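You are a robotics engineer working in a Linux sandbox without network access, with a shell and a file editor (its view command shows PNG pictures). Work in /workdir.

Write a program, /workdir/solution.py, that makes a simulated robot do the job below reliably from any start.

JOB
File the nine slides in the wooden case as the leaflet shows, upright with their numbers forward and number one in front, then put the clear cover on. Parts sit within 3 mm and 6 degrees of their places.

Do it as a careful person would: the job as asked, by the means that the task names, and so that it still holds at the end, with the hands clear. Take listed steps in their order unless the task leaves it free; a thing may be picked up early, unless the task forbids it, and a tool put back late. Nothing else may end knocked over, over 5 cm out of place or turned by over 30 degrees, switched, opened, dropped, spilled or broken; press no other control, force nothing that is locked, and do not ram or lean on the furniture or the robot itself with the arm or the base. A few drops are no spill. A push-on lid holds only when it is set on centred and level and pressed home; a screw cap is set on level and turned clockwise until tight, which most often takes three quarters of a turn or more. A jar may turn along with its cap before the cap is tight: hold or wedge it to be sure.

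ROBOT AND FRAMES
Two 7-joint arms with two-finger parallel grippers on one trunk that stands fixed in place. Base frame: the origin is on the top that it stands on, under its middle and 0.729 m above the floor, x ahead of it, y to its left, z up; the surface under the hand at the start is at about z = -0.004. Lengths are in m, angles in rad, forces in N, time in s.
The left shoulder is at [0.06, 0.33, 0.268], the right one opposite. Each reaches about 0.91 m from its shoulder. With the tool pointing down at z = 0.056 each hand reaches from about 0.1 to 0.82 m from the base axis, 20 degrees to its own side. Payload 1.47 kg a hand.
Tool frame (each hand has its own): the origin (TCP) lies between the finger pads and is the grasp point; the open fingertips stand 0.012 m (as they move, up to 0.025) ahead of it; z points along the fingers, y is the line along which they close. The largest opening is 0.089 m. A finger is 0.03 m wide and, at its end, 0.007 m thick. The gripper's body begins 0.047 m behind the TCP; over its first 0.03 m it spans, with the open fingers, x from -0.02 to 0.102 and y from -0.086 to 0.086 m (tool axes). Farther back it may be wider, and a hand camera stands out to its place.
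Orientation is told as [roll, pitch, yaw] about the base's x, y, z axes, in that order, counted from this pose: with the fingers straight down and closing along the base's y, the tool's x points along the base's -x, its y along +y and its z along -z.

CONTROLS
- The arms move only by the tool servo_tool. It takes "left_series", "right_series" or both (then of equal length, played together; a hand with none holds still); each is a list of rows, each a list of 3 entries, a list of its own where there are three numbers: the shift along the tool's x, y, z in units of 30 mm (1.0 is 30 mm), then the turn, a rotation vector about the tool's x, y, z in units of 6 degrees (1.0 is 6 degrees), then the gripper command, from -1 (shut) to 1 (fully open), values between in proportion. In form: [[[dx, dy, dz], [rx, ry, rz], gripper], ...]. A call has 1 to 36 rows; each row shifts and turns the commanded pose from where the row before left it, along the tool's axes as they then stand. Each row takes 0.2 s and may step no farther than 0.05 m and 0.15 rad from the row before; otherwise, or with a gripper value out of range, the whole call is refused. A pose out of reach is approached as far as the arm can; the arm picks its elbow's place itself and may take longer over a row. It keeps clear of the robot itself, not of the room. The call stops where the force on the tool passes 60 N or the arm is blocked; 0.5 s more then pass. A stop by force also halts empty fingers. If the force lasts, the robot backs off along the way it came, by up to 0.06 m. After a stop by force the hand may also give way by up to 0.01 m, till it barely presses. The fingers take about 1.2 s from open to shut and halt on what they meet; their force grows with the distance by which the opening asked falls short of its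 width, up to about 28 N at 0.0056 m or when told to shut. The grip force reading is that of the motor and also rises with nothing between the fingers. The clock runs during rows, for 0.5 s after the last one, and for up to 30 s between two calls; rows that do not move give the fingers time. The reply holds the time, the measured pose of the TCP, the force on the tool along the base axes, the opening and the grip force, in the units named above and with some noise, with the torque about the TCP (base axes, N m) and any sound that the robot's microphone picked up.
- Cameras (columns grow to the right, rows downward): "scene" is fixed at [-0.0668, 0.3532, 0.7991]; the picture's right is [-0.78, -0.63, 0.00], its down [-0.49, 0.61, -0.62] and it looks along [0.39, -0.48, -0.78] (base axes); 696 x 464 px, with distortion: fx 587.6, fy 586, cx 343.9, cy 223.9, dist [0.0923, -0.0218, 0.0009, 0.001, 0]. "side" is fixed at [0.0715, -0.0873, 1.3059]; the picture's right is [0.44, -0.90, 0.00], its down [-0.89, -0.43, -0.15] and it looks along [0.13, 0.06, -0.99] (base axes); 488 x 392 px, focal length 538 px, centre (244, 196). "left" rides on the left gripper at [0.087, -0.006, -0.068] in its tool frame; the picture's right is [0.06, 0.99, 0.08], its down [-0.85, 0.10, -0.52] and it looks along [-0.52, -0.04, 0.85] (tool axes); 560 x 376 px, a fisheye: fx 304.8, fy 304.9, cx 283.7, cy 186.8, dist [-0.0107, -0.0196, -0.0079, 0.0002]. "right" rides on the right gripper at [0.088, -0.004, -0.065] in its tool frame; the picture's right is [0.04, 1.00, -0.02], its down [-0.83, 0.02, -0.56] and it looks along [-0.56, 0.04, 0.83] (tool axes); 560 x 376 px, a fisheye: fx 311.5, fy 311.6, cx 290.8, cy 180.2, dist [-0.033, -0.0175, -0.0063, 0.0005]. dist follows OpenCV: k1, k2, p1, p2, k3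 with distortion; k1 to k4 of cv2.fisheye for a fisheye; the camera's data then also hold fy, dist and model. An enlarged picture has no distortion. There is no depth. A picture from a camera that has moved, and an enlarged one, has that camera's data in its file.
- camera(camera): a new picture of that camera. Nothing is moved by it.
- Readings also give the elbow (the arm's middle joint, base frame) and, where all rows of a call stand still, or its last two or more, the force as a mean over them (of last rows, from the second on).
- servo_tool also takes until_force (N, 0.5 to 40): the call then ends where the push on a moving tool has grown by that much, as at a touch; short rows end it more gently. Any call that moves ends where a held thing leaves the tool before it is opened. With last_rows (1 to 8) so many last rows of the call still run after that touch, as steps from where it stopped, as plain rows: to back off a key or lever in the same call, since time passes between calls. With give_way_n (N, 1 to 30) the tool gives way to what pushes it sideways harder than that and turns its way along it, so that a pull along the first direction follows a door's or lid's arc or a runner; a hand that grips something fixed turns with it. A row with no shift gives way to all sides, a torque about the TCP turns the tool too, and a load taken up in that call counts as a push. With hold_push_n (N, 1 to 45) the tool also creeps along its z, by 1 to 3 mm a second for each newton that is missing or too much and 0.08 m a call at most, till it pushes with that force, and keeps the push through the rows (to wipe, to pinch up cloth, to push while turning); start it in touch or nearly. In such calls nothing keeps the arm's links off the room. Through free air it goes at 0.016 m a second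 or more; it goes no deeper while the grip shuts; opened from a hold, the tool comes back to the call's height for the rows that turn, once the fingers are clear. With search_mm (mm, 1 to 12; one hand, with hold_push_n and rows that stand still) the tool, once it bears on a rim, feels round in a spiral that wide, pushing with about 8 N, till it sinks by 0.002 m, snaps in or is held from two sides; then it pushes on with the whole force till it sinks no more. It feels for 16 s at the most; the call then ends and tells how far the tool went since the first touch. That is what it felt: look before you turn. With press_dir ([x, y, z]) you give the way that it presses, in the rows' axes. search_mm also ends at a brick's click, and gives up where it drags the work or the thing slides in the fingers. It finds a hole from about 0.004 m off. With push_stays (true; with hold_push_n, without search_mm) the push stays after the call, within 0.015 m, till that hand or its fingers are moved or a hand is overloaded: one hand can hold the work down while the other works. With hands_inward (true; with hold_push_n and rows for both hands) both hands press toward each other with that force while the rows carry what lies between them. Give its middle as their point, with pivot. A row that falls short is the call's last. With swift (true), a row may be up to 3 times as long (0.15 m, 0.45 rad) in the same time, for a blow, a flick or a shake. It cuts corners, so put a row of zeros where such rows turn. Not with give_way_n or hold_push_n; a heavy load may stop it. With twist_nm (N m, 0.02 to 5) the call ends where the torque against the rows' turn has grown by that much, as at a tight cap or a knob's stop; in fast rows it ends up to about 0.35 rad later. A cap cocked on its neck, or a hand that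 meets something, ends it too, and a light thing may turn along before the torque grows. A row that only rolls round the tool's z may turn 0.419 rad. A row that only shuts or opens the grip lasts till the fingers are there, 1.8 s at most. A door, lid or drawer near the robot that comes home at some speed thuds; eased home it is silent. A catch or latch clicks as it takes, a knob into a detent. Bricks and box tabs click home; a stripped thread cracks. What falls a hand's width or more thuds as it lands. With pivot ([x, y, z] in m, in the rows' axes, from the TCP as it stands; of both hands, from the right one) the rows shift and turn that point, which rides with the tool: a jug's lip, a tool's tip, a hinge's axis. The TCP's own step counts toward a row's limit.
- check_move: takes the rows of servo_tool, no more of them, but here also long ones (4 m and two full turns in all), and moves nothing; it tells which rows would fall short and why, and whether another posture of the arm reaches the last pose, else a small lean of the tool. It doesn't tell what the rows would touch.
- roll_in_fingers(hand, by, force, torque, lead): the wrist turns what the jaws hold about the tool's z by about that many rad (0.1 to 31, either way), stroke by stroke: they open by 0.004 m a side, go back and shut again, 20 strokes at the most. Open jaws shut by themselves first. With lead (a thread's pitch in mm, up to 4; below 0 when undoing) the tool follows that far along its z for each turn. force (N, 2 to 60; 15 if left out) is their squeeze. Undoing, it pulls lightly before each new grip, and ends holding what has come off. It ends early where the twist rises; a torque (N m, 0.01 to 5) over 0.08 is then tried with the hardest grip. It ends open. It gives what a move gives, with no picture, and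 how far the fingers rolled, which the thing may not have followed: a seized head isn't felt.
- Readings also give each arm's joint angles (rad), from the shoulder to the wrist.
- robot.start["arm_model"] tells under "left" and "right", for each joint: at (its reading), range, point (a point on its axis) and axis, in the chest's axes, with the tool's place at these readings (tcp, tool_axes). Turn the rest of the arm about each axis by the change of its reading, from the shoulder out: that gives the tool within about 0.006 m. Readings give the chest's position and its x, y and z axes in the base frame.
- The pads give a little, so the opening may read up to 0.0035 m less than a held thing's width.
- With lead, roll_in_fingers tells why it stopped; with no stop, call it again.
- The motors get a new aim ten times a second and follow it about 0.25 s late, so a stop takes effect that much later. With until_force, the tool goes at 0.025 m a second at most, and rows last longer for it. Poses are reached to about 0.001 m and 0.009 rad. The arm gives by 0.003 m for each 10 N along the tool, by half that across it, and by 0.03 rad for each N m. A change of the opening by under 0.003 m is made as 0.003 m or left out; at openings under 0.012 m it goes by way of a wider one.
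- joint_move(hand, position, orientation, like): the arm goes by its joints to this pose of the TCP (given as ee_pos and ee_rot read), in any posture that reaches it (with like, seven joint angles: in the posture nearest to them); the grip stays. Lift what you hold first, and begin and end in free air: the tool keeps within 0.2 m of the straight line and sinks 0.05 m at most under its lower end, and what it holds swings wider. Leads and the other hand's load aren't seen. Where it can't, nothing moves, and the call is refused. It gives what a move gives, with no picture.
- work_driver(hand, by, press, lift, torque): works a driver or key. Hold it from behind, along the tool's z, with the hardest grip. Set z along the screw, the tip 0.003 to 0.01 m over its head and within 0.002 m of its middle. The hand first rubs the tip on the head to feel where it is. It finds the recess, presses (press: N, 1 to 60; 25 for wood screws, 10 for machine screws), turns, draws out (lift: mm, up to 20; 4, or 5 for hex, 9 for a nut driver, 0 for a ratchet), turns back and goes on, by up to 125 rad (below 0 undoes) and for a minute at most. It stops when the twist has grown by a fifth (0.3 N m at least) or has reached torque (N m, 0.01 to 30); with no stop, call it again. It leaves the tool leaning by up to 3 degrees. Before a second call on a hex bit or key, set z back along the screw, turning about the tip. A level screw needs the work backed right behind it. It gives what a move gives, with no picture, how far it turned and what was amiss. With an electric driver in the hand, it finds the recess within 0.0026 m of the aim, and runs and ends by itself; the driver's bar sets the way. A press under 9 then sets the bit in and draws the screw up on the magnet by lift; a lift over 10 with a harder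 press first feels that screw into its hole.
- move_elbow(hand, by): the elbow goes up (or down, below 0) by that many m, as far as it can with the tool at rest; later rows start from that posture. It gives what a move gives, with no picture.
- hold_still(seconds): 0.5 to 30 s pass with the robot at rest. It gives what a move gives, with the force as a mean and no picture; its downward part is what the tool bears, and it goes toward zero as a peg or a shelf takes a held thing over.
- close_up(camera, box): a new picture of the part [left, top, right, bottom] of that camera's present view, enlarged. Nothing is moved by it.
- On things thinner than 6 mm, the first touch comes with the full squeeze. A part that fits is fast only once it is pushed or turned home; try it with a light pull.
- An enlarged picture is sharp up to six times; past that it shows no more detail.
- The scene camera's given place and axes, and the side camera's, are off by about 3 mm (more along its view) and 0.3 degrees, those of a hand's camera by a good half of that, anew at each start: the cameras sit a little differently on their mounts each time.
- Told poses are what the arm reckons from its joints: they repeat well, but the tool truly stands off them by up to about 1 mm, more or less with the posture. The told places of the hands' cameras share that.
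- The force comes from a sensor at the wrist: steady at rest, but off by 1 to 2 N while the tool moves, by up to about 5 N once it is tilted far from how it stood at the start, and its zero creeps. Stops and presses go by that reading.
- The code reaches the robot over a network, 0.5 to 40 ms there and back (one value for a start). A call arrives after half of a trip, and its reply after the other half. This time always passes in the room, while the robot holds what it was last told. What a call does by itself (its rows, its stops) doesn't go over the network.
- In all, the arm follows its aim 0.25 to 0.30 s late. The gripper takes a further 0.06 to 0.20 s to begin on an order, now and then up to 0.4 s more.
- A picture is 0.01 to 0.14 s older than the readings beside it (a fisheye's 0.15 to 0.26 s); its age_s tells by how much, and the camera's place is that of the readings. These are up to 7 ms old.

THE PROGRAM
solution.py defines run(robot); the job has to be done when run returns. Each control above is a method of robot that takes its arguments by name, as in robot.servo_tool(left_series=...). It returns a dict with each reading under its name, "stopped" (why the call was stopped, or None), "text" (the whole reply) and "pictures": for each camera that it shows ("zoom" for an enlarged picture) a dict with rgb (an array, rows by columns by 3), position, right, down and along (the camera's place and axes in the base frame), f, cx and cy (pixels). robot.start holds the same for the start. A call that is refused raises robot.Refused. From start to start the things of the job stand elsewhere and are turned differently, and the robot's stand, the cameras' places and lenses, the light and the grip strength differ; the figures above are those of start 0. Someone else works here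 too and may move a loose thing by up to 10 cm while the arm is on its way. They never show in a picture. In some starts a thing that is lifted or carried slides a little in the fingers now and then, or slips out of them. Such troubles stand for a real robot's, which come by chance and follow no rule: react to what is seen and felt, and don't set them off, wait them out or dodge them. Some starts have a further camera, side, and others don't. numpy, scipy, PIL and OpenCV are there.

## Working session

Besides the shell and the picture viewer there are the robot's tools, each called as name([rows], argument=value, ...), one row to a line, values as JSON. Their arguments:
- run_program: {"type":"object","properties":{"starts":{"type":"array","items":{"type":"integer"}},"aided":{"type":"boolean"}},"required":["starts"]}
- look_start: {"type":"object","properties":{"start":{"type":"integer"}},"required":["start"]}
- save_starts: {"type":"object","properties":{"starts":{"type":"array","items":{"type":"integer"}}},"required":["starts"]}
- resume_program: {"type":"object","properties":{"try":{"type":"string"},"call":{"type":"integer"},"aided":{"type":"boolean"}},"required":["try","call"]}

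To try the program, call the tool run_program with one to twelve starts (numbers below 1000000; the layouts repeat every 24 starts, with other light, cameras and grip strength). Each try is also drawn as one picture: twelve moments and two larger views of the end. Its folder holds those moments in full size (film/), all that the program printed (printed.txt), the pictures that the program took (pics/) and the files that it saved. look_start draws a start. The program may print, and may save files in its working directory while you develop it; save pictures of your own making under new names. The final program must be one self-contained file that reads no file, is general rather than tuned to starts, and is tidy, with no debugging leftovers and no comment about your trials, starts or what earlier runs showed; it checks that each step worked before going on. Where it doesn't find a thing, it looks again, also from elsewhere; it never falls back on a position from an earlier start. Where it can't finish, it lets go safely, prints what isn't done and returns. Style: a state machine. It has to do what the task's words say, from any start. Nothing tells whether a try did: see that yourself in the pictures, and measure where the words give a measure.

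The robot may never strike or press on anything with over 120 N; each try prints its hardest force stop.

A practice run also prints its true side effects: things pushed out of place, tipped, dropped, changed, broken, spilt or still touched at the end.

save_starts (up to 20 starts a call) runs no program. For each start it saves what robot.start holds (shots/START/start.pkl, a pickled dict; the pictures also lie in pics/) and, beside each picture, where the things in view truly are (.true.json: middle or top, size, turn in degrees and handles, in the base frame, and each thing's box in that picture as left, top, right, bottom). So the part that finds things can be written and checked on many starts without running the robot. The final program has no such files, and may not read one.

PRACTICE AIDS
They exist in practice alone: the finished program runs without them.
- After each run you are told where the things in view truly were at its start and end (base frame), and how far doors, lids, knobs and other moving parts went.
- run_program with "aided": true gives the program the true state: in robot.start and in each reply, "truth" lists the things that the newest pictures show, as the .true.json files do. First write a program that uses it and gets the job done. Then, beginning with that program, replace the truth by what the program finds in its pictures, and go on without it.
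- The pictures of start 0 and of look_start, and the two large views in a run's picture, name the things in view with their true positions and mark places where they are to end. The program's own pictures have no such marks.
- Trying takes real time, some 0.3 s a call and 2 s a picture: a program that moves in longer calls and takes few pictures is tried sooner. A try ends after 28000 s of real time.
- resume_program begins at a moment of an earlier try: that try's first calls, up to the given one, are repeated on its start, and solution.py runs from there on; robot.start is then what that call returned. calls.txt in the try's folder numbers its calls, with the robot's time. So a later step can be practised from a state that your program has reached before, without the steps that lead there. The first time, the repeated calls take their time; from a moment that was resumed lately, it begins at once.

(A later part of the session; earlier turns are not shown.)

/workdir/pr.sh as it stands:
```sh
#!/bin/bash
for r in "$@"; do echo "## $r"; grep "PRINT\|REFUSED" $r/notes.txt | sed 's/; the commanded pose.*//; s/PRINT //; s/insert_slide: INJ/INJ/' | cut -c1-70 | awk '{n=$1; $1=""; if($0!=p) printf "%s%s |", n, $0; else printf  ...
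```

run_program(starts=[15,1,4,9], aided=true)

```text
start 15: the program ran to its end; ended at 1563 s after 1020 calls; force stops 0; side effects: none; picture: runs/026_start15/film.png
truly, at the start (base frame, m): wooden slide case middle [0.314, -0.106, 0.013], turned -93.0 degrees; red lecture slide middle [0.37, -0.014, 0.02], turned 98.0 degrees; yellow lecture slide middle [0.39, -0.314, 0.02], turned 73.0 degrees; blue lecture slide middle [0.268, 0.086, 0.02], turned 93.0 degrees; white lecture slide middle [0.379, 0.081, 0.02], turned 82.0 degrees; green lecture slide middle [0.311, 0.014, 0.02], turned -103.0 degrees; orange lecture slide middle [0.338, 0.065, 0.02], turned 78.0 degrees; black lecture slide middle [0.252, -0.004, 0.02], turned -93.0 degrees; pink lecture slide middle [0.253, -0.319, 0.02], turned -93.0 degrees; teal lecture slide middle [0.287, -0.299, 0.02], turned -93.0 degrees; clear slide cover middle [0.318, -0.213, 0.022], turned 95.0 degrees; blue folder middle [0.573, -0.565, 0.245], turned -91.0 degrees; stack of papers middle [0.574, -0.562, 0.232], turned -92.0 degrees; black folder middle [0.575, -0.56, 0.219], turned -92.0 degrees; stack of papers middle [0.574, -0.562, 0.206], turned -94.0 degrees; black folder middle [0.574, -0.56, 0.193], turned -93.0 degrees
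truly, at the end (base frame, m): wooden slide case middle [0.314, -0.107, 0.013], turned -93.0 degrees; red lecture slide middle [0.245, -0.104, 0.03], turned -93.0 degrees; yellow lecture slide middle [0.262, -0.105, 0.03], turned -93.0 degrees; blue lecture slide middle [0.28, -0.106, 0.03], turned -93.0 degrees; white lecture slide middle [0.297, -0.107, 0.03], turned -93.0 degrees; green lecture slide middle [0.314, -0.107, 0.03], turned -93.0 degrees; orange lecture slide middle [0.331, -0.108, 0.03], turned -93.0 degrees; black lecture slide middle [0.348, -0.109, 0.03], turned -93.0 degrees; pink lecture slide middle [0.365, -0.11, 0.03], turned -93.0 degrees; teal lecture slide middle [0.382, -0.111, 0.03], turned -93.0 degrees; clear slide cover middle [0.314, -0.107, 0.046], turned 87.0 degrees; blue folder middle [0.573, -0.565, 0.245], turned -91.0 degrees; stack of papers middle [0.574, -0.562, 0.232], turned -92.0 degrees; black folder middle [0.575, -0.56, 0.219], turned -92.0 degrees; stack of papers middle [0.574, -0.562, 0.206], turned -94.0 degrees; black folder middle [0.574, -0.56, 0.193], turned -93.0 degrees
truly, parts that move: disc player play key slides from 0 (shut) to 2 (open) mm: -0 at the start, -0 to -0 on the way, -0 at the end; radio tuning dial turns from 0 (shut) to 280 (open) degrees: 35 at the start, 35 to 35 on the way, 35 at the end; radio volume dial turns from 0 (shut) to 240 (open) degrees: 0 at the start, 0 to 0 on the way, 0 at the end; radio power switch slides from 0 (shut) to 14 (open) mm: 0 at the start, 0 to 0 on the way, 0 at the end
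take_slide: stopped in row 5 (left hand): the held thing left the tool
hand_over: stopped (left hand): the held thing left the tool
read_slide: no grip reaches it
filed [9, 8, 7, 6, 5, 4, 3, 2, 1] covered True calls 1020

start 1: the program ran to its end; ended at 1411 s after 860 calls; force stops 0; side effects: none; picture: runs/026_start1/film.png
truly, at the start (base frame, m): wooden slide case middle [0.296, -0.029, 0.02], turned -88.0 degrees; red lecture slide middle [0.282, 0.057, 0.026], turned -86.0 degrees; yellow lecture slide middle [0.304, 0.149, 0.026], turned -100.0 degrees; blue lecture slide middle [0.315, -0.247, 0.026], turned 87.0 degrees; white lecture slide middle [0.338, 0.165, 0.026], turned 93.0 degrees; green lecture slide middle [0.373, 0.076, 0.026], turned 98.0 degrees; orange lecture slide middle [0.239, 0.13, 0.026], turned -80.0 degrees; black lecture slide middle [0.238, 0.068, 0.026], turned 91.0 degrees; pink lecture slide middle [0.261, -0.239, 0.026], turned -86.0 degrees; teal lecture slide middle [0.37, -0.244, 0.026], turned 92.0 degrees; clear slide cover middle [0.306, -0.137, 0.028], turned 89.0 degrees; lecture slide leaflet middle [0.533, -0.083, 0.129], turned -95.0 degrees; disc player play key middle [0.601, 0.209, 0.037], slid to -0.0 (shut 0.0, open 0.002); pocket diary middle [0.456, 0.29, 0.004], turned -162.0 degrees; black folder middle [0.573, -0.46, 0.22], turned -90.0 degrees; stack of papers middle [0.577, -0.463, 0.233], turned -90.0 degrees
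truly, at the end (base frame, m): wooden slide case middle [0.294, -0.029, 0.02], turned -88.0 degrees; red lecture slide middle [0.282, 0.057, 0.026], turned -86.0 degrees; yellow lecture slide middle [0.304, 0.149, 0.026], turned -100.0 degrees; blue lecture slide middle [0.315, -0.247, 0.026], turned 87.0 degrees; white lecture slide middle [0.338, 0.165, 0.026], turned 93.0 degrees; green lecture slide middle [0.373, 0.076, 0.026], turned 98.0 degrees; orange lecture slide middle [0.239, 0.13, 0.026], turned -80.0 degrees; black lecture slide middle [0.238, 0.068, 0.026], turned 91.0 degrees; pink lecture slide middle [0.261, -0.239, 0.026], turned -86.0 degrees; teal lecture slide middle [0.426, -0.019, 0.007], turned -126.0 degrees; clear slide cover middle [0.306, -0.137, 0.028], turned 89.0 degrees; blue folder middle [0.577, -0.465, 0.248], turned -89.0 degrees; stack of papers middle [0.577, -0.463, 0.233], turned -90.0 degrees; black folder middle [0.573, -0.46, 0.22], turned -90.0 degrees; stack of papers middle [0.571, -0.464, 0.206], turned -91.0 degrees; black folder middle [0.58, -0.462, 0.193], turned -90.0 degrees
truly, parts that move: disc player play key slides from 0 (shut) to 2 (open) mm: -0 at the start, -0 to -0 on the way, -0 at the end; radio aerial turns from 0 (shut) to 115 (open) degrees: -0 at the start, -0 to -0 on the way, -0 at the end; radio tuning dial turns from 0 (shut) to 280 (open) degrees: 35 at the start, 35 to 35 on the way, 35 at the end
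take_slide: the fingers did not get hold of it
take_slide: it is no longer where it was
Not done: these slides are not filed: 1 2 3 4 5 6 7 8 9
Not done: the cover is not on the case.
filed [] covered False calls 860

start 4: the program ran to its end; ended at 2989 s after 1897 calls; force stops 0; side effects: none; picture: runs/026_start4/film.png
truly, at the start (base frame, m): wooden slide case middle [0.291, -0.085, 0.021], turned -101.0 degrees; red lecture slide middle [0.374, 0.116, 0.028], turned -94.0 degrees; yellow lecture slide middle [0.229, 0.043, 0.028], turned 86.0 degrees; blue lecture slide middle [0.251, 0.126, 0.028], turned 70.0 degrees; white lecture slide middle [0.367, 0.032, 0.028], turned 86.0 degrees; green lecture slide middle [0.298, 0.038, 0.028], turned -94.0 degrees; orange lecture slide middle [0.304, 0.121, 0.028], turned 86.0 degrees; black lecture slide middle [0.357, -0.293, 0.028], turned 92.0 degrees; pink lecture slide middle [0.254, -0.301, 0.028], turned 83.0 degrees; teal lecture slide middle [0.191, -0.303, 0.028], turned 94.0 degrees; clear slide cover middle [0.29, -0.2, 0.03], turned 92.0 degrees; blue folder middle [0.553, -0.508, 0.259], turned -93.0 degrees; stack of papers middle [0.554, -0.505, 0.245], turned -94.0 degrees; black folder middle [0.555, -0.503, 0.232], turned -94.0 degrees; stack of papers middle [0.554, -0.505, 0.219], turned -95.0 degrees; black folder middle [0.554, -0.504, 0.206], turned -94.0 degrees
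truly, at the end (base frame, m): wooden slide case middle [0.291, -0.085, 0.021], turned -101.0 degrees; red lecture slide middle [0.222, -0.071, 0.039], turned -101.0 degrees; yellow lecture slide middle [0.239, -0.075, 0.039], turned -101.0 degrees; blue lecture slide middle [0.256, -0.078, 0.039], turned -101.0 degrees; white lecture slide middle [0.274, -0.082, 0.039], turned -101.0 degrees; green lecture slide middle [0.291, -0.085, 0.039], turned -101.0 degrees; orange lecture slide middle [0.309, -0.089, 0.039], turned -101.0 degrees; black lecture slide middle [0.326, -0.091, 0.039], turned -101.0 degrees; pink lecture slide middle [0.344, -0.095, 0.039], turned -101.0 degrees; teal lecture slide middle [0.361, -0.098, 0.039], turned -101.0 degrees; clear slide cover middle [0.278, -0.202, 0.031], turned -98.0 degrees; blue folder middle [0.553, -0.508, 0.259], turned -93.0 degrees; stack of papers middle [0.554, -0.505, 0.245], turned -94.0 degrees; black folder middle [0.555, -0.503, 0.232], turned -94.0 degrees; stack of papers middle [0.554, -0.505, 0.219], turned -95.0 degrees; black folder middle [0.554, -0.504, 0.206], turned -94.0 degrees
truly, parts that move: radio aerial tip slides from 0 (shut) to 170 (open) mm: 0 at the start, 0 to 0 on the way, 0 at the end; radio aerial turns from 0 (shut) to 115 (open) degrees: -0 at the start, -0 to -0 on the way, -0 at the end; radio tuning dial turns from 0 (shut) to 280 (open) degrees: 35 at the start, 35 to 35 on the way, 35 at the end; radio volume dial turns from 0 (shut) to 240 (open) degrees: 0 at the start, 0 to 0 on the way, 0 at the end
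take_slide: stopped in row 6 (left hand): the held thing left the tool
insert_slide: stopped in row 5 (left hand): the held thing left the tool
hand_over: stopped (left hand): the held thing left the tool
take_cover: it is no longer where it was
Not done: the cover is not on the case.
filed [9, 8, 7, 6, 5, 4, 3, 2, 1] covered False calls 1897

start 9: the program ran to its end; ended at 1042 s after 738 calls; force stops 0; side effects: none; picture: runs/026_start9/film.png
truly, at the start (base frame, m): wooden slide case middle [0.302, 0.025, 0.023], turned -85.0 degrees; red lecture slide middle [0.36, 0.132, 0.03], turned 95.0 degrees; yellow lecture slide middle [0.225, 0.119, 0.03], turned -85.0 degrees; blue lecture slide middle [0.352, 0.213, 0.03], turned 95.0 degrees; white lecture slide middle [0.292, 0.126, 0.03], turned -85.0 degrees; green lecture slide middle [0.237, -0.213, 0.03], turned -80.0 degrees; orange lecture slide middle [0.206, 0.197, 0.03], turned 90.0 degrees; black lecture slide middle [0.285, 0.207, 0.03], turned -85.0 degrees; pink lecture slide middle [0.342, -0.185, 0.03], turned -99.0 degrees; teal lecture slide middle [0.39, -0.186, 0.03], turned -85.0 degrees; clear slide cover middle [0.313, -0.094, 0.032], turned 95.0 degrees; lecture slide leaflet middle [0.572, -0.018, 0.132], turned -84.0 degrees; disc player play key middle [0.575, 0.268, 0.04], slid to -0.0 (shut 0.0, open 0.002); pocket diary middle [0.346, 0.347, 0.007], turned -64.0 degrees; slide sorting board middle [0.304, 0.001, 0.008], turned -85.0 degrees; folded glasses middle [0.612, 0.393, 0.062], turned -55.0 degrees
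truly, at the end (base frame, m): wooden slide case middle [0.302, 0.025, 0.023], turned -85.0 degrees; red lecture slide middle [0.233, 0.018, 0.04], turned -85.0 degrees; yellow lecture slide middle [0.25, 0.019, 0.04], turned -85.0 degrees; blue lecture slide middle [0.267, 0.022, 0.04], turned -85.0 degrees; white lecture slide middle [0.284, 0.023, 0.04], turned -85.0 degrees; green lecture slide middle [0.302, 0.025, 0.04], turned -85.0 degrees; orange lecture slide middle [0.32, 0.026, 0.04], turned -85.0 degrees; black lecture slide middle [0.336, 0.028, 0.04], turned -85.0 degrees; pink lecture slide middle [0.354, 0.029, 0.04], turned -85.0 degrees; teal lecture slide middle [0.372, 0.031, 0.04], turned -85.0 degrees; clear slide cover middle [0.302, 0.025, 0.057], turned 96.0 degrees; blue folder middle [0.622, -0.404, 0.248], turned -83.0 degrees; stack of papers middle [0.622, -0.401, 0.235], turned -84.0 degrees; black folder middle [0.623, -0.399, 0.222], turned -84.0 degrees; stack of papers middle [0.622, -0.401, 0.209], turned -86.0 degrees; black folder middle [0.622, -0.4, 0.196], turned -85.0 degrees
truly, parts that move: disc player play key slides from 0 (shut) to 2 (open) mm: -0 at the start, -0 to -0 on the way, -0 at the end; radio aerial tip slides from 0 (shut) to 170 (open) mm: 0 at the start, 0 to 0 on the way, 0 at the end; radio aerial turns from 0 (shut) to 115 (open) degrees: -0 at the start, -0 to -0 on the way, -0 at the end; radio tuning dial turns from 0 (shut) to 280 (open) degrees: 35 at the start, 35 to 35 on the way, 35 at the end
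take_cover: stopped in row 5 (right hand): the held thing left the tool
filed [9, 8, 7, 6, 5, 4, 3, 2, 1] covered True calls 738
```

```bash
cd /workdir && ls && ./pr.sh runs/026_* 2>&1 | cut -c1-220 | head -150
```

```text
build.sh
collect1.py
collect2.py
devhooks.py
e1.py
e2.py
e3.py
e4.py
e5.py
e6.py
e7.py
ed.py
exp1.py
exp2.py
f.sh
final_018.py
glyphs.txt
hist.py
inject.py
inject2.py
knock.py
lib0.py
m1.py
m2.pkl
m2.py
m3.pkl
m3.py
m4.pkl
m4.py
m5.py
m6.pkl
mont.py
n.sh
off.py
pics
pr.sh
q.py
runs
shots
show.py
solution.py
src
src_018
start0
sum.sh
t1.py
t10.py
t11.py
t12.py
t13.py
t14.py
t15.py
t16.py
t17.py
t18.py
t2.py
t3.py
t4.py
t5.py
t6.py
t7.py
t8.py
t9.py
tik.py
v
## runs/026_start1
[103] INJ 9 0.8 |[175] take_slide: the fingers did not get hold of it |[186] take_slide: it is no longer where it was |[220] take_slide: the fingers did not get hold of it |[239][269][301][335][371][405][437][469][501][5

## runs/026_start15
[120] take_slide: INJ lift 9 26 |[179] take_slide: INJ lift None 26 |[305] take_slide: INJ lift 8 17 |[421] INJ 6 0.5 |[457] take_slide: stopped in row 5 (left hand): the held thing left th |[527] take_slide: INJ lift 5 

## runs/026_start4
[141] INJ 9 0.6 |[230] take_slide: INJ lift 8 27 |[382] take_slide: stopped in row 6 (left hand): the held thing left th |[443] insert_slide: stopped in row 5 (left hand): the held thing left |[535] take_slide: INJ lift 

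## runs/026_start9
[99] take_slide: INJ lift 9 25 |[165] take_slide: INJ lift 8 30 |[288] take_slide: INJ lift 6 40 |[375] INJ 5 0.9 |[469] INJ 3 0.1 |[558] take_slide: INJ lift 2 19 |[621] take_slide: INJ lift 1 48 |[688] take_cover: stop
```

```bash
cd /workdir && wc -l src/*.py && cat build.sh && cat src/p7_job.py
```

```text
  131 src/p1_geo.py
   92 src/p2_view.py
  144 src/p3_fit.py
  448 src/p4_things.py
  268 src/p5_arm.py
   79 src/p6_grip.py
  666 src/p7_job.py
 1828 total
#!/bin/bash
cd /workdir; python3 - "$1" <<'PY'
import glob,sys,re
s='\n\n\n'.join(open(f).read().strip('\n') for f in sorted(glob.glob('src/p*.py')))+'\n'
if sys.argv[1]=='final':
    s='\n'.join(l for l in s.split('\n') if not re.search(r'\bnote\(|\bdev_\w+\(',l))
    for i,l in enumerate(s.split('\n')):
        if len(l)>120: print('long',i+1,len(l),l.strip()[:70])
else:
    s+='\n\n'+open('devhooks.py').read()
    if sys.argv[1]: s+='\n'+open(sys.argv[1]).read()
open('solution.py','w').write(s); compile(s,'solution.py','exec'); print(len(s.split('\n')),'lines')
PY
# ---------------------------------------------------------------- the job

GLANCE = 0.7      # turn of the hand that shows the camera a slide's face
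ABOUT_FACE = Pose(np.zeros(3), turn_z(np.pi))
MOST_STEPS, MOST_TROUBLES = 300, 30


class Thing:
    """What is known of a loose slide or of the cover."""

    def __init__(self, pose, outline, box):
        self.pose, self.outline, self.box = pose, outline, box
        self.number, self.examined, self.failed_grips = None, False, []

    @property
    def upright(self):
        return self.pose.R[2, 2] > 0.95

    def corners(self, margin=0.0):
        return self.pose.world(corners(*self.box, margin))


class Job:
    """Each state is a method that does one step, checks it and returns the next state."""

    def __init__(self, robot):
        self.link = Link(robot)
        self.room = []              # what stands round the board
        self.arms = [Arm(self.link, name, self.room) for name in ("left", "right")]
        self.board = self.case = self.cover = None
        self.levels = {}            # the board's height as each calibrated arm sees it
        self.slides, self.filed, self.covered = [], [], False
        self.thing = self.grip = self.planned = self.taken_at = None
        self.lost_at, self.places, self.just_found, self.hand_overs = None, [], False, 0

    def run(self):
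        state, troubles = self.find_case, 0
        for _ in range(MOST_STEPS):
            try:
                state = state()
            except (Trouble, np.linalg.LinAlgError, cv2.error) as trouble:
                print(f"{state.__name__}: {trouble}")
                state, troubles = self.recover, troubles + 1
            if state is None or troubles > MOST_TROUBLES:
                break
        self.finish()

    # what is known

    @property
    def middle(self):
        return self.case.p if self.case else vec(0.3, 0, 0)

    @property
    def level(self):
        return self.middle[2]

    @property
    def other(self):
        return self.arms[self.arm is self.arms[0]]

    @property
    def missing(self):
        return [number for number in NUMBERS if number not in self.filed]

    @property
    def holding(self):
        return bool(self.grip) and max(0.8 * MM, self.grip.width - 5 * MM) < self.arm.width < self.grip.width + 4 * MM

    @property
    def skyline(self):
        """The height of the tallest thing on the board."""
        resting = [thing for thing in (*self.slides, self.cover) if thing and not (self.grip and thing is self.thing)]
        return max([self.level + FLOOR + 2 * SLIDE[2], *(thing.corners()[:, 2].max() for thing in resting)])

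    @property
    def cruise(self):
        """The height of the TCP at which the hand and its load, even if that slides, pass over everything."""
        if not self.grip:
            return self.skyline + 0.035
        return self.skyline + 0.022 + self.grip.tool.local(corners(*self.thing.box))[:, 2].max()

    def arm_for(self, point):
        return self.arms[int(point[1] < self.middle[1])]

    def on_case(self, slide):
        """Whether the loose slide lies in or over the slots."""
        over_slots = Box(self.case, -vec(*PAPER, 0), vec(*PAPER, 0.1))
        return over_slots.distance(slide_box(slide.pose).points(10 * MM)).min() < 5 * MM

    def all_places(self):
        return [self.middle + [x, y, 0] for x, y in ((0, 0.16), (0, -0.16), (0, 0), (0, 0.3), (-0.05, -0.28),
                                                     (-0.1, 0.12), (-0.1, -0.12), (0.08, 0.1), (0.08, -0.1))]

    def forget(self, place):
        """The thing is not where it was thought to be; it will be looked for near the place first."""
        self.slides = [slide for slide in self.slides if slide is not self.thing]
        self.cover = None if self.thing is self.cover else self.cover
        if self.thing.examined:
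            self.lost_at, self.places = vec(*place[:2], self.level), self.all_places()

    def neighbours(self):
        """The board's holders and the other loose slides."""
        return ([Box(self.board, *holder) for holder in HOLDERS]
                + [slide_box(slide.pose) for slide in self.slides if slide is not self.thing])

    def blocks(self):
        """What may hide the thing from the camera."""
        return self.neighbours() + case_blocks(self.case, self.filed) + hand_boxes(self.other.pose, self.other.width)

    def obstacles(self):
        boxes = case_solids(self.case) + [Box(slot_pose(self.case, n), -LEANING, LEANING) for n in self.filed]
        boxes += self.neighbours()
        if self.cover not in (None, self.thing):
            boxes += [Box(self.cover.pose.shifted(-UP * 2.5 * MM), *box) for box in (COVER_BODY, KNOB)]
        boxes.append(Box(self.board.at_height(self.level - 3 * MM), *BOARD))
        return boxes + [ground_box(min(self.level, self.thing.corners()[:, 2].min()) - 3 * MM)]

    # planning

    def standoff(self, grip):
        """The pose on the way to a grip at which the hand can turn above everything."""
        pose = grip.on(self.thing.pose) @ Pose([0, 0, -0.04])
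        lowest = min(pose.turned(UP * twist).world(hand_points(grip.opening))[:, 2].min()
                     for twist in (-GLANCE, 0, GLANCE))
        return pose @ Pose([0, 0, min(0, lowest - self.skyline - 0.013) / np.cos(lean_of(pose))])

    def overhang(self, tool, grip):
        """How far the fingers stand out beyond the board's ends, where other things may lie."""
        half = vec(0.016, grip.opening / 2 + 0.045, 0)
        return max(0, np.abs(self.board.local(tool.world(corners(-half, half)))[:, 1]).max() - BOARD[1][1] - 0.03)

    def release_height(self, grip, number):
        """How far above its seat a slide is let go so that the fingers keep off its neighbours."""
        tool, obstacles = grip.on(slot_pose(self.case, number)), self.obstacles()
        for height in np.arange(2, 17, 1.0) * MM:
            if clearance(tool.shifted(UP * height), grip.opening, obstacles) > 1.2 * MM:
                return height
        return None

    def can_file(self, arm, grip):
        number = self.thing.number or self.missing[-1]
        tool = grip.on(slot_pose(self.case, number))
        return lean_of(tool) < 0.6 and self.release_height(grip, number) and arm.reaches(tool, opening=grip.opening)

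    def cover_seat(self, arm, grip):
        """The cover on the case, the way round that needs the least turning and that the arm reaches."""
        seats = [self.case @ Pose(UP * (SHOULDER - COVER_BODY[0][2]), turn_z(way)) for way in (0, np.pi)]
        seats.sort(key=lambda seat: -seat.R[:, 0] @ self.cover.pose.R[:, 0])
        return next((seat for seat in seats if arm.reaches(grip.on(seat))), None)

    def plan_grip(self, grips, penalty):
        """Picks the arm and the grip that suit the thing best as it stands now."""
        pose, obstacles, ways = self.thing.pose, self.obstacles(), []
        for arm, grip in itertools.product(self.arms, grips):
            tool = grip.on(pose)
            if lean_of(tool) < 0.9:
                camera_outward = tool.R[1, 0] * np.sign(pose.p[1] - self.middle[1])
                cost = grip.cost + 1.5 * lean_of(tool) + 0.05 * camera_outward + 0.15 * (arm != self.arm_for(pose.p))
                for failed_arm, failed in self.thing.failed_grips:
                    cost += 0.2 * sum((tool.near(failed, 6 * MM), abs(tool.R[:, 1] @ failed.R[:, 1]) > 0.9,
                                       arm is failed_arm and tool.near(failed, 1, 0.3)))
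                ways.append((cost, arm, grip, tool))
        best, least = None, np.inf
        for cost, arm, grip, tool in sorted(ways, key=lambda way: way[0]):
            if cost >= least:
                break
            gap = clearance(tool, grip.opening, obstacles)
            cost += 0.1 * max(0, 3 - gap / MM) + 2 * (gap < 0)
            cost += 40 * max(0, 0.01 - clearance(tool, grip.opening, self.room)) + 12 * self.overhang(tool, grip)
            if gap < -3 * MM or cost >= least:
                continue
            if arm.reaches(tool, self.standoff(grip), opening=grip.opening, margin=-0.025):
                cost += penalty(arm, grip) + 0.3 * max(0, abs(arm.solve(tool)[6]) - 2.3)
                if cost < least:
                    best, least = (arm, grip, tool), cost
                    note('plan', arm.name, cost, 'room', gap * 1e3, clearance(tool, grip.opening, self.room) * 1e3, 'w', grip.width, grip.tool.p * 1e3, 'lean', lean_of(tool), 'yaw', yaw_of(tool))
        if best is None:
            self.forget(pose.p)
            raise Trouble("no grip reaches it")
        arm, grip, self.planned = best
        self.use(arm)
        arm.opening = grip.opening
        return grip

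    def plan_meeting(self):
        """The grip with which the other hand takes the slide, and the slide's pose in the air.
        Where it cannot get at the top edge, it takes a side edge and hands the slide back later."""
        giver, taker = self.arm, self.other
        in_the_way = hand_boxes(self.grip.tool, self.grip.opening)
        for grip in sorted(slide_grips(self.case.scale), key=lambda grip: grip.cost + 2 * lean_of(grip.tool)):
            if clearance(grip.tool, grip.opening, in_the_way) < 2.5 * MM:
                continue
            if self.can_file(taker, grip) or (grip.leaves_top_free and self.hand_overs < 3):
                for pose in meeting_poses(giver, self.grip, grip, self.middle):
                    tool = grip.on(pose)
                    if giver.reaches(self.grip.on(pose)) and taker.reaches(tool, tool @ Pose([0, 0, -0.05])):
                        note('meeting', pose.p, grip.width, grip.tool.p * 1e3, giver.solve(self.grip.on(pose)), taker.solve(grip.on(pose)))
                        return grip, pose
        raise Trouble("the other hand cannot take the slide")

    # moving

    def use(self, arm):
        self.arm = arm
        self.other.park()
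        if arm in self.levels:
            self.case = self.case.at_height(self.levels[arm])

    def go(self, goal):
        self.arm.travel(goal, self.cruise, self.middle)

    def rise(self, extra=0.0):
        self.arm.move_to(np.maximum(self.arm.pose.p, [-np.inf, -np.inf, self.cruise + extra]), stride=0.016)

    def close_on(self, grip):
        """Feels its way to the grip and shuts the fingers. Beside a lying slide they feel for the ground
        and then ease off, since they reach out as they shut and would drag the board along."""
        arm, pose = self.arm, self.thing.pose.rigid()
        tool = grip.on(pose)
        beyond = 4 * MM if self.thing is not self.cover and abs(grip.tool.R[0, 2]) > 0.9 else 0
        arm.set_opening(grip.opening)
        arm.arrive(tool @ Pose([0, 0, min(-0.035, tool.local(arm.pose.p)[2])]))
        if not beyond:
            arm.move_to(tool.world([0, 0, -grip.depth - 4 * MM]))
        unloaded = arm.force
        short = arm.feel_to(tool.world([0, 0, beyond])) - beyond
        note('at grip', tool.local(arm.pose.p) * 1e3, arm.force - unloaded, short * 1e3)
        if short < 2.5 * MM:
            if beyond:
                arm.back_off(1 * MM + arm.GIVE * max(0, (unloaded - arm.force) @ tool.R[:, 2]))
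                note('eased', tool.local(arm.pose.p) * 1e3, arm.force - unloaded)
            arm.set_opening(0)
            self.grip = grip.slid_to(grip.tool @ Pose(tool.local(arm.pose.p) * [1, 0, 1]))
            note('shut', arm.width, arm.force - unloaded)
        if not self.holding:
            self.let_go(grip)
            raise Trouble("the fingers did not get hold of it")

    def pick_up(self, grip):
        self.study(grip)
        self.close_on(grip)
        self.taken_at, self.hand_overs = self.arm.pose, 0
        self.rise()

    def let_go(self, grip):
        self.grip = None
        self.arm.set_opening(grip.opening)
        self.arm.back_off(grip.depth + 0.017)

    # looking

    def fit_case_here(self, spread):
        view = self.arm.look(self.case.world(corners(*CASE_BOX)))
        loose = [slide_box(slide.pose) for slide in self.slides if slide is not self.thing]
        fit = Fit(self.case, case_outline(self.filed), [view], spread, loose)
        note('case', fit.support, fit.weakest(0), fit.weakest(1), self.case.local(fit.pose.p) * 1e3, dev_case(fit.pose))
        return fit

    def measure_case(self):
        """Measures the case anew. If only its long sides show, it is enough that they have not moved."""
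        fit = self.fit_case_here([0.004, 0.004, 0, 0, 0, 0.03, 0])
        sideways = Pose(self.case.world(self.case.local(fit.pose.p) * [0, 1, 0]), fit.pose.R, self.case.scale)
        just_found, self.just_found = self.just_found, False
        if fit.shows(0.5, 0.38):
            self.case = fit.pose
        elif fit.weakest(0) > 0.4 and sideways.near(self.case, 2 * MM, 0.02):
            self.case = sideways
        else:
            return just_found
        return True

    def spot_case(self, around):
        """Whether the case shows from here. The digits on its floor tell its front until slides hide them."""
        overview = self.arm.look()
        for guess in case_candidates(overview, around, (0.14, 0.2), self.case.scale if self.case else 0.96):
            guesses = [guess, guess.turned(UP * np.pi)]
            if self.filed:
                guesses = [max(guesses, key=lambda pose: pose.R[:, 0] @ self.case.R[:, 0])]
            fit = fit_case(guesses, self.arm.look(guess.world(corners(*CASE_BOX, 0.012))), self.filed)
            note('found', fit.support, fit.weakest(0, 1), dev_case(fit.pose))
            if fit.shows(0.55, 0.38):
                self.case = Pose(fit.pose.p, fit.pose.R, (self.case if self.levels else fit.pose).scale)
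                self.just_found = bool(self.grip)
                if not self.board:
                    self.board = find_board(overview, self.case)
                    self.room += surroundings(self.board)
                    note('room', self.room[0].pose.p, self.room[1].pose.p)
                return True
        return False

    def measure_board(self, views):
        """Measures the board anew, and the case too if it shows to have moved."""
        guess = Pose(self.board.p, self.board.R, self.case.scale).at_height(self.level)
< truncated lines 317-399 >
...             views.append(arm.look(centre + corners([-0.13, -0.12, 0.03], [0.13, 0.12, 0.03])))
        note('views', len(views))
        if len(views) > 1:
            self.measure_board(views)
            area = views, centre, 0.15, self.level, self.case.scale
            if self.missing:
                self.note_slides(area, fallen_too)
            fit = find_cover(*area, fallen_too and not self.missing)
            if fit:
                self.cover = Thing(fit.pose, knob_outline, COVER_BOX)

    def note_slides(self, area, fallen_too):
        views, centre = area[:2]
        fits = [fit for fit in find_standing_slides(*area) if Box(self.case, *CASE_BOX).distance(fit.pose.p) > 0]
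        if fallen_too:
            blocks = case_blocks(self.case, self.filed)
            fallen = find_fallen_slides(*area, blocks)
            fallen += [fit_any_way_up(slot_pose(self.case, n), views, SLOT_PLAY, blocks) for n in self.missing]
            fits += [fit for fit in fallen if fit.support > 0.48 and has_plain_frame(fit.pose, views, blocks)]
        filed = [slot_pose(self.case, number) for number in self.filed]
        solids = case_ribs(self.case) + [slide_box(pose) for pose in filed]
        solids += [ground_box(self.level - 6 * MM), Box(self.case, -vec(*PAPER, 0), vec(*PAPER, FLOOR - 2 * MM))]
        for fit in distinct(fits, 8 * MM): fit.support > 0.46 and note('slide', fit.support, fit.weakest(1, 2), 'seen', fit.seen, dev_slide(fit.pose), 'OK' if fit in solid_ones([fit for fit in fits if fit.seen > 0.3 and fit.shows(0.48, 0.3)], solids) else 'no')
        fits = [fit for fit in fits if all(box.distance(fit.pose.p) > -0.025 for box in self.room)]
        fits = solid_ones([fit for fit in fits if fit.seen > 0.3 and fit.shows(0.48, 0.3)], solids)
        poses = [fit.pose for fit in fits if not any(fit.pose.near(pose, 8 * MM) for pose in filed)]
        for slide in list(self.slides):
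            match = min(poses, key=lambda pose: np.linalg.norm(pose.p - slide.pose.p), default=None)
            if match and match.near(slide.pose, 10 * MM):
                poses.remove(match)
                if not match.near(slide.pose, 3 * MM):
                    slide.pose = slide.pose.shifted(match.p - slide.pose.p)
            elif slide.pose.near(Pose(centre), 0.11) and Fit(slide.pose, slide_outline, views, SLOT_PLAY).support < 0.4:
                self.slides.remove(slide)
        self.slides += [Thing(pose, slide_outline, (-SLIDE, SLIDE)) for pose in poses]

    # states

    def find_case(self):
        """Looks for the case from above; a hand that holds something first tries from where it is."""
        self.use(self.arm)
        if self.grip and self.spot_case(self.middle):
            return self.choose
        x, y, z = self.middle
        for shift in (0, -0.12, 0.12):
            target = vec(x, np.clip(y + shift, -0.18, 0.18), z)
            goals = [self.arm.viewpoint(target + [-0.04, 0, 0.45], target, self.arm.side * yaw) for yaw in (0, 1)]
            self.go(next(filter(self.arm.reaches, goals), goals[0]))
            if self.spot_case(target):
                return self.choose
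        raise Trouble("the case is not to be seen")

    def calibrate(self):
        """Looks at the case from all round, which gives its size and the camera's true seat on the hand."""
        arm = next(arm for arm in self.arms if arm not in self.levels)
        self.use(arm)
        axes, fits = Pose(self.case.p, turn_z(wrap(2 * self.case.yaw) / 2)), []
        for x, y, z, yaw in ((-0.03, 0, 0.42, 0), (-0.1, 0, 0.19, 0), (0, 0.085, 0.19, 1.5), (0.04, 0, 0.21, 1),
                             (0, -0.085, 0.19, 0.5)):
            goal = arm.viewpoint(axes.world([x, y * arm.side, z]), axes.p, axes.yaw + arm.side * yaw * np.pi)
            if arm.reaches(goal):
                self.go(goal)
                fits.append(self.fit_case_here([0.007, 0.007, 0.007, 0, 0, 0.02, 0]))
                if not fits[-1].shows(0.5, 0.38):
                    return self.find_case
        self.case, correction, wobble = calibrate_camera(self.case, fits, not self.levels)
        note('cal', len(fits), wobble * 1e3, correction.p * 1e3, dev_case(self.case))
        if wobble > 1 * MM:
            return self.find_case
        arm.correction, self.levels[arm] = correction, self.level
        self.places = self.all_places()
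        self.survey(self.middle + [0, arm.side * 0.16, 0], fallen_too=False)
        return self.choose

    def choose(self):
        """Decides what comes next. The slides go in from the back to the front, as on the leaflet."""
        if len(self.levels) < len(self.arms):
            return self.calibrate
        if self.grip:
            return self.put_cover if self.thing is self.cover else self.insert_slide
        self.thing = self.planned = None
        if self.lost_at is not None:
            return self.search
        if not self.missing:
            self.thing = self.cover
            return self.take_cover if self.cover else self.search
        unnumbered = [slide for slide in self.slides if slide.number is None]
        spare = set(self.missing) - {slide.number for slide in self.slides}
        if len(unnumbered) == len(spare) == 1 and unnumbered[0].examined:
            unnumbered[0].number = spare.pop()

        def rank(slide):
            return (len(slide.failed_grips), not self.on_case(slide), slide.number is None, slide.examined,
                    np.linalg.norm(slide.pose.p - self.arm.pose.p))
        due = [slide for slide in self.slides if slide.number in (None, self.missing[-1]) or self.on_case(slide)]
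        self.thing = min(due, key=rank, default=None)
        if self.thing is None:
            return self.search
        return self.take_slide if self.thing.examined else self.read_slide

    def search(self):
        """Surveys the place where something was lost, or else the next of all places."""
        if self.lost_at is None and not self.places:
            return None
        place, self.lost_at = self.places.pop(0) if self.lost_at is None else self.lost_at, None
        self.use(self.arm_for(place))
        self.survey(place, fallen_too=True)
        return self.choose

    def read_slide(self):
        """Looks at the slide from close by, on both faces if need be, until its number shows."""
        slide, views, shown = self.thing, [], True
        for view in self.glances(self.plan_grip(slide_grips(self.case.scale), lambda arm, grip: 3 * grip.faces_camera)):
            views.append(view)
            shown = self.fit_thing(views, (2 * MM,) if slide.upright else (2 * MM, 5 * MM))
            if shown:
                self.note_label(views, self.blocks())
            if slide.number:
                self.slides = [other for other in self.slides if other is slide or other.number != slide.number]
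                break
        if not (slide.number or shown and has_plain_frame(slide.pose, views, self.blocks())):
            self.forget(slide.pose.p)
        slide.examined = True
        return self.choose

    def take_slide(self):
        def penalty(arm, grip):
            if self.thing.number and self.can_file(arm, grip):
                return 0
            return 1.2 if grip.leaves_top_free else 2.4
        self.pick_up(self.plan_grip(slide_grips(self.case.scale), penalty))
        return self.insert_slide

    def hand_over(self):
        """The other hand measures the slide, reads it if need be, and takes it by another edge."""
        grip, pose = self.plan_meeting()
        slide, giver, taker, given = self.thing, self.arm, self.other, self.grip
        self.go(given.on(pose))
        slide.pose = given.thing(giver.pose, self.case.scale)
        standoff = grip.on(slide.pose) @ Pose([0, 0, -0.05])
        away = -np.sign(slide.pose.local(giver.pose.p)[0] + 5 * MM) * slide.pose.R[:, 0]
        taker.opening = max(0.04, grip.opening)
        self.arm, self.grip = taker, None
        try:
            taker.swing(standoff.shifted(vec(0, taker.side * 0.05, 0.15)), taker.posture(standoff))
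            taker.glide(standoff.shifted(0.04 * away))
            views = [self.look_at_thing()]
            taker.glide(standoff)
            if not self.fit_thing(views + [self.look_at_thing()], (3 * MM, 6 * MM, 10 * MM)):
                raise Trouble("the slide is not to be seen in the other hand")
            if self.note_label(views):
                grip, given = (one.slid_to(ABOUT_FACE @ one.tool) for one in (grip, given))
            slide.number = slide.number or self.missing[-1]
            self.close_on(grip)
        except Trouble:
            self.arm, self.grip = giver, given
            raise
        self.taken_at, self.hand_overs = None, self.hand_overs + 1
        giver.set_opening(given.opening)
        giver.back_off(0.05)
        return self.insert_slide

    def insert_slide(self):
        arm, grip, number = self.arm, self.grip, self.thing.number
        self.use(arm)
        if number is None or not self.can_file(arm, grip):
            return self.hand_over
        height, depth = self.release_height(grip, number), (RIM - FLOOR) * self.case.scale
        self.go(grip.on(slot_pose(self.case, number)).at_height(self.cruise))
        if not self.measure_case():
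            return self.find_case
        dev_held(self, 'hover')
        self.measure_grip()
        seat = self.grip.on(slot_pose(self.case, number))
        arm.arrive(seat.shifted(UP * (depth + 0.03)), stride=0.015)
        for x, y, twist in ((0, 0, 0), (-1, -1, 0), (1, 1, 0), (1, -1, 0), (-1, 1, 0), (0, 0, 1), (0, 0, -1)):
            aim = seat.p + self.case.R @ vec(x, y, 0) * 0.8 * MM
            if twist:
                arm.glide(Pose(aim + UP * (depth + 0.01), turn_z(0.04 * twist) @ seat.R), stride=0.012)
            arm.move_to(aim + UP * (depth + 0.018))
            short = arm.feel_to(aim + UP * height)
            note('in', seat.local(arm.pose.p) * 1e3, arm.force, (height + short) * 1e3)
            if self.holding and (short < 2.5 * MM or height + short < depth / 2):
                self.let_go(grip)
                return self.check_slide
        raise Trouble("the slide did not go into its slot")

    def check_slide(self):
        """The slide has to stand on the floor of its own slot and show its number to the front."""
        arm, slide = self.arm, self.thing
        slide.pose = place = slot_pose(self.case, slide.number)
        self.rise()
        arm.opening = 0.03
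        poses = [Pose(place.p, tool_axes(yaw)).at_height(self.cruise + 0.01)
                 for yaw in (yaw_of(arm.pose), arm.side * 1.2, arm.side * 2.0)]
        poses = [pose.shifted(-(0.04 + 0.06 * pose.R[:, 0] @ place.R[:, 0]) * place.R[:, 0]) for pose in poses]
        for pose in filter(arm.reaches, poses):
            self.go(pose)
            view = self.look_at_thing()
            fit = Fit(place, slide_outline, [view], SLOT_PLAY, self.blocks())
            note('check', fit.support, fit.weakest(1, 2), place.local(fit.pose.p) * 1e3, dev_slide(fit.pose))
            if fit.shows(0.4, 0.35) and fit.pose.near(place, 2.5 * MM) and read_label(fit.pose, view) == slide.number:
                self.slides.remove(slide)
                self.filed.append(slide.number)
                self.places = self.all_places()
                return self.choose
        self.forget(place.p)
        raise Trouble(f"slide {slide.number} does not stand in its slot")

    def take_cover(self):
        self.cover.examined = True
        grips = cover_grips(self.case.scale)
        self.pick_up(self.plan_grip(grips, lambda arm, grip: 0 if self.cover_seat(arm, grip) else np.inf))
        return self.put_cover

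    def put_cover(self):
        arm, grip = self.arm, self.grip
        place = self.case.inverse() @ self.cover_seat(arm, grip)
        self.go(grip.on(self.case @ place).at_height(self.cruise))
        if not self.measure_case():
            return self.find_case
        dev_held(self, 'hover')
        seat = grip.on(self.case @ place)
        arm.arrive(seat.shifted(UP * 0.045))
        arm.feel_to(seat.p - UP * 0.005, force=6)
        note('on', seat.local(arm.pose.p) * 1e3, arm.force)
        if not self.holding:
            raise Trouble("the cover slipped out of the fingers")
        self.cover.pose = self.case @ place
        self.let_go(grip)
        return self.check_cover

    def check_cover(self):
        """The cover has to sit level and centred on the case's shoulder."""
        seat = self.cover.pose
        self.rise(0.015)
        self.study(self.plan_grip(cover_grips(self.case.scale), lambda arm, grip: arm is not self.arm))
        note('cover off', seat.local(self.cover.pose.p) * 1e3, rotvec_of(seat.R.T @ self.cover.pose.R) * 1e3)
        top = Pose(UP * KNOB[1][2])
        self.covered = (self.cover.pose @ top).near(seat @ top, 2.5 * MM, 0.07)
        return None if self.covered else self.choose

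    def put_back(self):
        """Sets what the hand holds down where it was taken, or else on a free place."""
        if self.holding:
            arm, grip, obstacles = self.arm, self.grip, self.obstacles()
            tools = [arm.upright(place + UP * 0.03, arm.joints[6]) for place in self.all_places()]
            tool = self.taken_at or max(tools, key=lambda tool: (
                arm.reaches(tool), min(0.02, clearance(tool, arm.FULL_OPENING, obstacles[:-1]))))
            self.go(tool.at_height(self.cruise))
            arm.feel_to(tool.p)
            self.let_go(grip)
            self.forget(tool.p)
        return self.choose

    def set_down(self):
        """Lowers what the hand still holds until it touches something, and lets go."""
        if self.holding:
            self.arm.feel_to(self.arm.pose.at_height(self.level).p, force=3)
            self.let_go(self.grip)

    def recover(self):
        """Sorts out what the hand still holds and gets it clear. A grip that failed is avoided from then on."""
        self.link.rest()
        if self.grip and not self.holding:
            self.grip = None
            self.forget(self.arm.pose.p)
        self.other.park()
        self.rise(0 if self.grip else 0.05)
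        if not self.planned:
            return self.choose if self.case else self.find_case
        self.thing.failed_grips.append((self.arm, self.planned))
        if len(self.thing.failed_grips) < 2:
            return self.choose
        return self.put_back if self.grip else self.search if self.places else self.choose

    def finish(self):
        """Empties the hands, takes them clear of the work and tells what is left undone."""
        for step in (self.put_back, self.set_down, *(arm.park for arm in self.arms)):
            with contextlib.suppress(Trouble):
                step()
        if self.missing:
            print("Not done: these slides are not filed:", *self.missing)
        if not self.covered:
            print("Not done: the cover is not on the case.")


def run(robot):
    Job(robot).run()
```

```bash
cd /workdir && sed -n 312,402p src/p7_job.py
```

```text
        for side in (-1, 1):
            turned = standoff.turned(UP * side * GLANCE)
            options = (turned, standoff @ Pose([0, side * 0.05, 0]), turned.shifted(0.05 * ahead),
                       turned.shifted(0.04 * unit(self.middle + 0.2 * UP - turned.p)))
            options = [pose for pose in options if arm.reaches(pose, opening=grip.opening)]
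            poses += sorted(options, key=lambda pose: abs(arm.solve(pose)[6] - twist) > 1.7)[:1]
        for pose in sorted(poses, key=lambda pose: abs(arm.solve(pose)[6] - arm.joints[6])):
            self.go(pose)
            yield self.look_at_thing()

    def fit_thing(self, views, slacks):
        """Measures the thing anew, starting with each slack. Returns whether every view shows it."""
        thing, blocks = self.thing, self.blocks()
        spread = vec(1, 1, 1, *3 * [(15 if len(views) > 1 else 5) if thing.upright else 35], 0)
        quarters = range(4 if thing in self.slides and not thing.examined else 1)
        fits = [Fit(thing.pose.turned([quarter * np.pi / 2, 0, 0]), thing.outline, views, slack * spread, blocks)
                for slack in slacks for quarter in quarters]
        fit = best_fit(Fit(fit.pose, thing.outline, views, slacks[0] * spread, blocks) for fit in fits)
        note('fit', fit.supports, fit.weakest(1, 0 if thing is self.cover else 2), 'seen', fit.seen, (dev_cover if thing is self.cover else dev_slide)(fit.pose))
        if min(fit.supports) < 0.38 or not fit.shows(0.45, 0.35):
            return False
        thing.pose = fit.pose
        return True

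    def note_label(self, views, blocks=()):
        """Reads the slide. Returns whether its number, or a blank face, shows it to be the other way round."""
        slide, other_way = self.thing, False
        for view in views:
            label = read_label(slide.pose, view, blocks)
            if label is not None and not slide.number:
                slide.number, other_way = label or None, (slide.pose.local(view.eye)[0] > 0) != (label == BLANK)
        if other_way:
            slide.pose = slide.pose @ ABOUT_FACE
        return other_way

    def measure_grip(self):
        """Where the hand's camera sees the held slide's face, notes how it has slid in the fingers."""
        pose = self.grip.thing(self.arm.pose, self.case.scale)
        if self.grip.faces_camera:
            view = self.arm.look(pose.world(corners(-SLIDE, SLIDE, 12 * MM)))
            fit = Fit(pose.shifted(-UP * 4 * MM), slide_outline, [view], [0.003, 0.001, 0.007, 0.01, 0.1, 0.01, 0])
            note('in hand', fit.support, fit.weakest(1, 2), fit.seen, dev_slide(pose), dev_slide(fit.pose))
            if fit.shows(0.7, 0.6):
                self.grip = self.grip.slid_to(fit.pose.rigid().inverse() @ self.arm.pose)

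    def study(self, grip):
        """Measures the thing from all sides, last from where the fingers will close in on it."""
        standoff = self.standoff(grip)
        views = list(self.glances(grip))
        self.go(standoff)
        if not self.fit_thing(views + [self.look_at_thing()], (2.5 * MM, 5 * MM)):
            self.forget(self.thing.pose.p)
            raise Trouble("it is no longer where it was")

    def survey(self, centre, fallen_too):
        """Looks at the place from three sides and notes the slides and the cover that show there."""
        arm, views = self.arm, []
        arm.opening = arm.FULL_OPENING
        x, y, z = centre
        inner = max(y, self.middle[1] - 0.18)
        for eye, yaw in ((vec(x + 0.01, inner, z + 0.38), 0.5),
                         (vec(min(x, self.middle[0]) + 0.16, inner - arm.side * 0.08, z + 0.36), 1),
                         (vec(max(x - 0.16, 0.1), np.clip(y - arm.side * 0.04, -0.09, 0.09), z + 0.36), 0)):
            goal = arm.viewpoint(eye, centre + 0.03 * UP, arm.side * yaw * np.pi)
            if arm.reaches(goal):
                self.go(goal)
                views.append(arm.look(centre + corners([-0.13, -0.12, 0.03], [0.13, 0.12, 0.03])))
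        note('views', len(views))
        if len(views) > 1:
            self.measure_board(views)
            area = views, centre, 0.15, self.level, self.case.scale
            if self.missing:
                self.note_slides(area, fallen_too)
            fit = find_cover(*area, fallen_too and not self.missing)
            if fit:
                self.cover = Thing(fit.pose, knob_outline, COVER_BOX)

    def note_slides(self, area, fallen_too):
        views, centre = area[:2]
        fits = [fit for fit in find_standing_slides(*area) if Box(self.case, *CASE_BOX).distance(fit.pose.p) > 0]
        if fallen_too:
            blocks = case_blocks(self.case, self.filed)
            fallen = find_fallen_slides(*area, blocks)
            fallen += [fit_any_way_up(slot_pose(self.case, n), views, SLOT_PLAY, blocks) for n in self.missing]
            fits += [fit for fit in fallen if fit.support > 0.48 and has_plain_frame(fit.pose, views, blocks)]
        filed = [slot_pose(self.case, number) for number in self.filed]
        solids = case_ribs(self.case) + [slide_box(pose) for pose in filed]
        solids += [ground_box(self.level - 6 * MM), Box(self.case, -vec(*PAPER, 0), vec(*PAPER, FLOOR - 2 * MM))]
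        for fit in distinct(fits, 8 * MM): fit.support > 0.46 and note('slide', fit.support, fit.weakest(1, 2), 'seen', fit.seen, dev_slide(fit.pose), 'OK' if fit in solid_ones([fit for fit in fits if fit.seen > 0.3 and fit.shows(0.48, 0.3)], solids) else 'no')
        fits = [fit for fit in fits if all(box.distance(fit.pose.p) > -0.025 for box in self.room)]
        fits = solid_ones([fit for fit in fits if fit.seen > 0.3 and fit.shows(0.48, 0.3)], solids)
```

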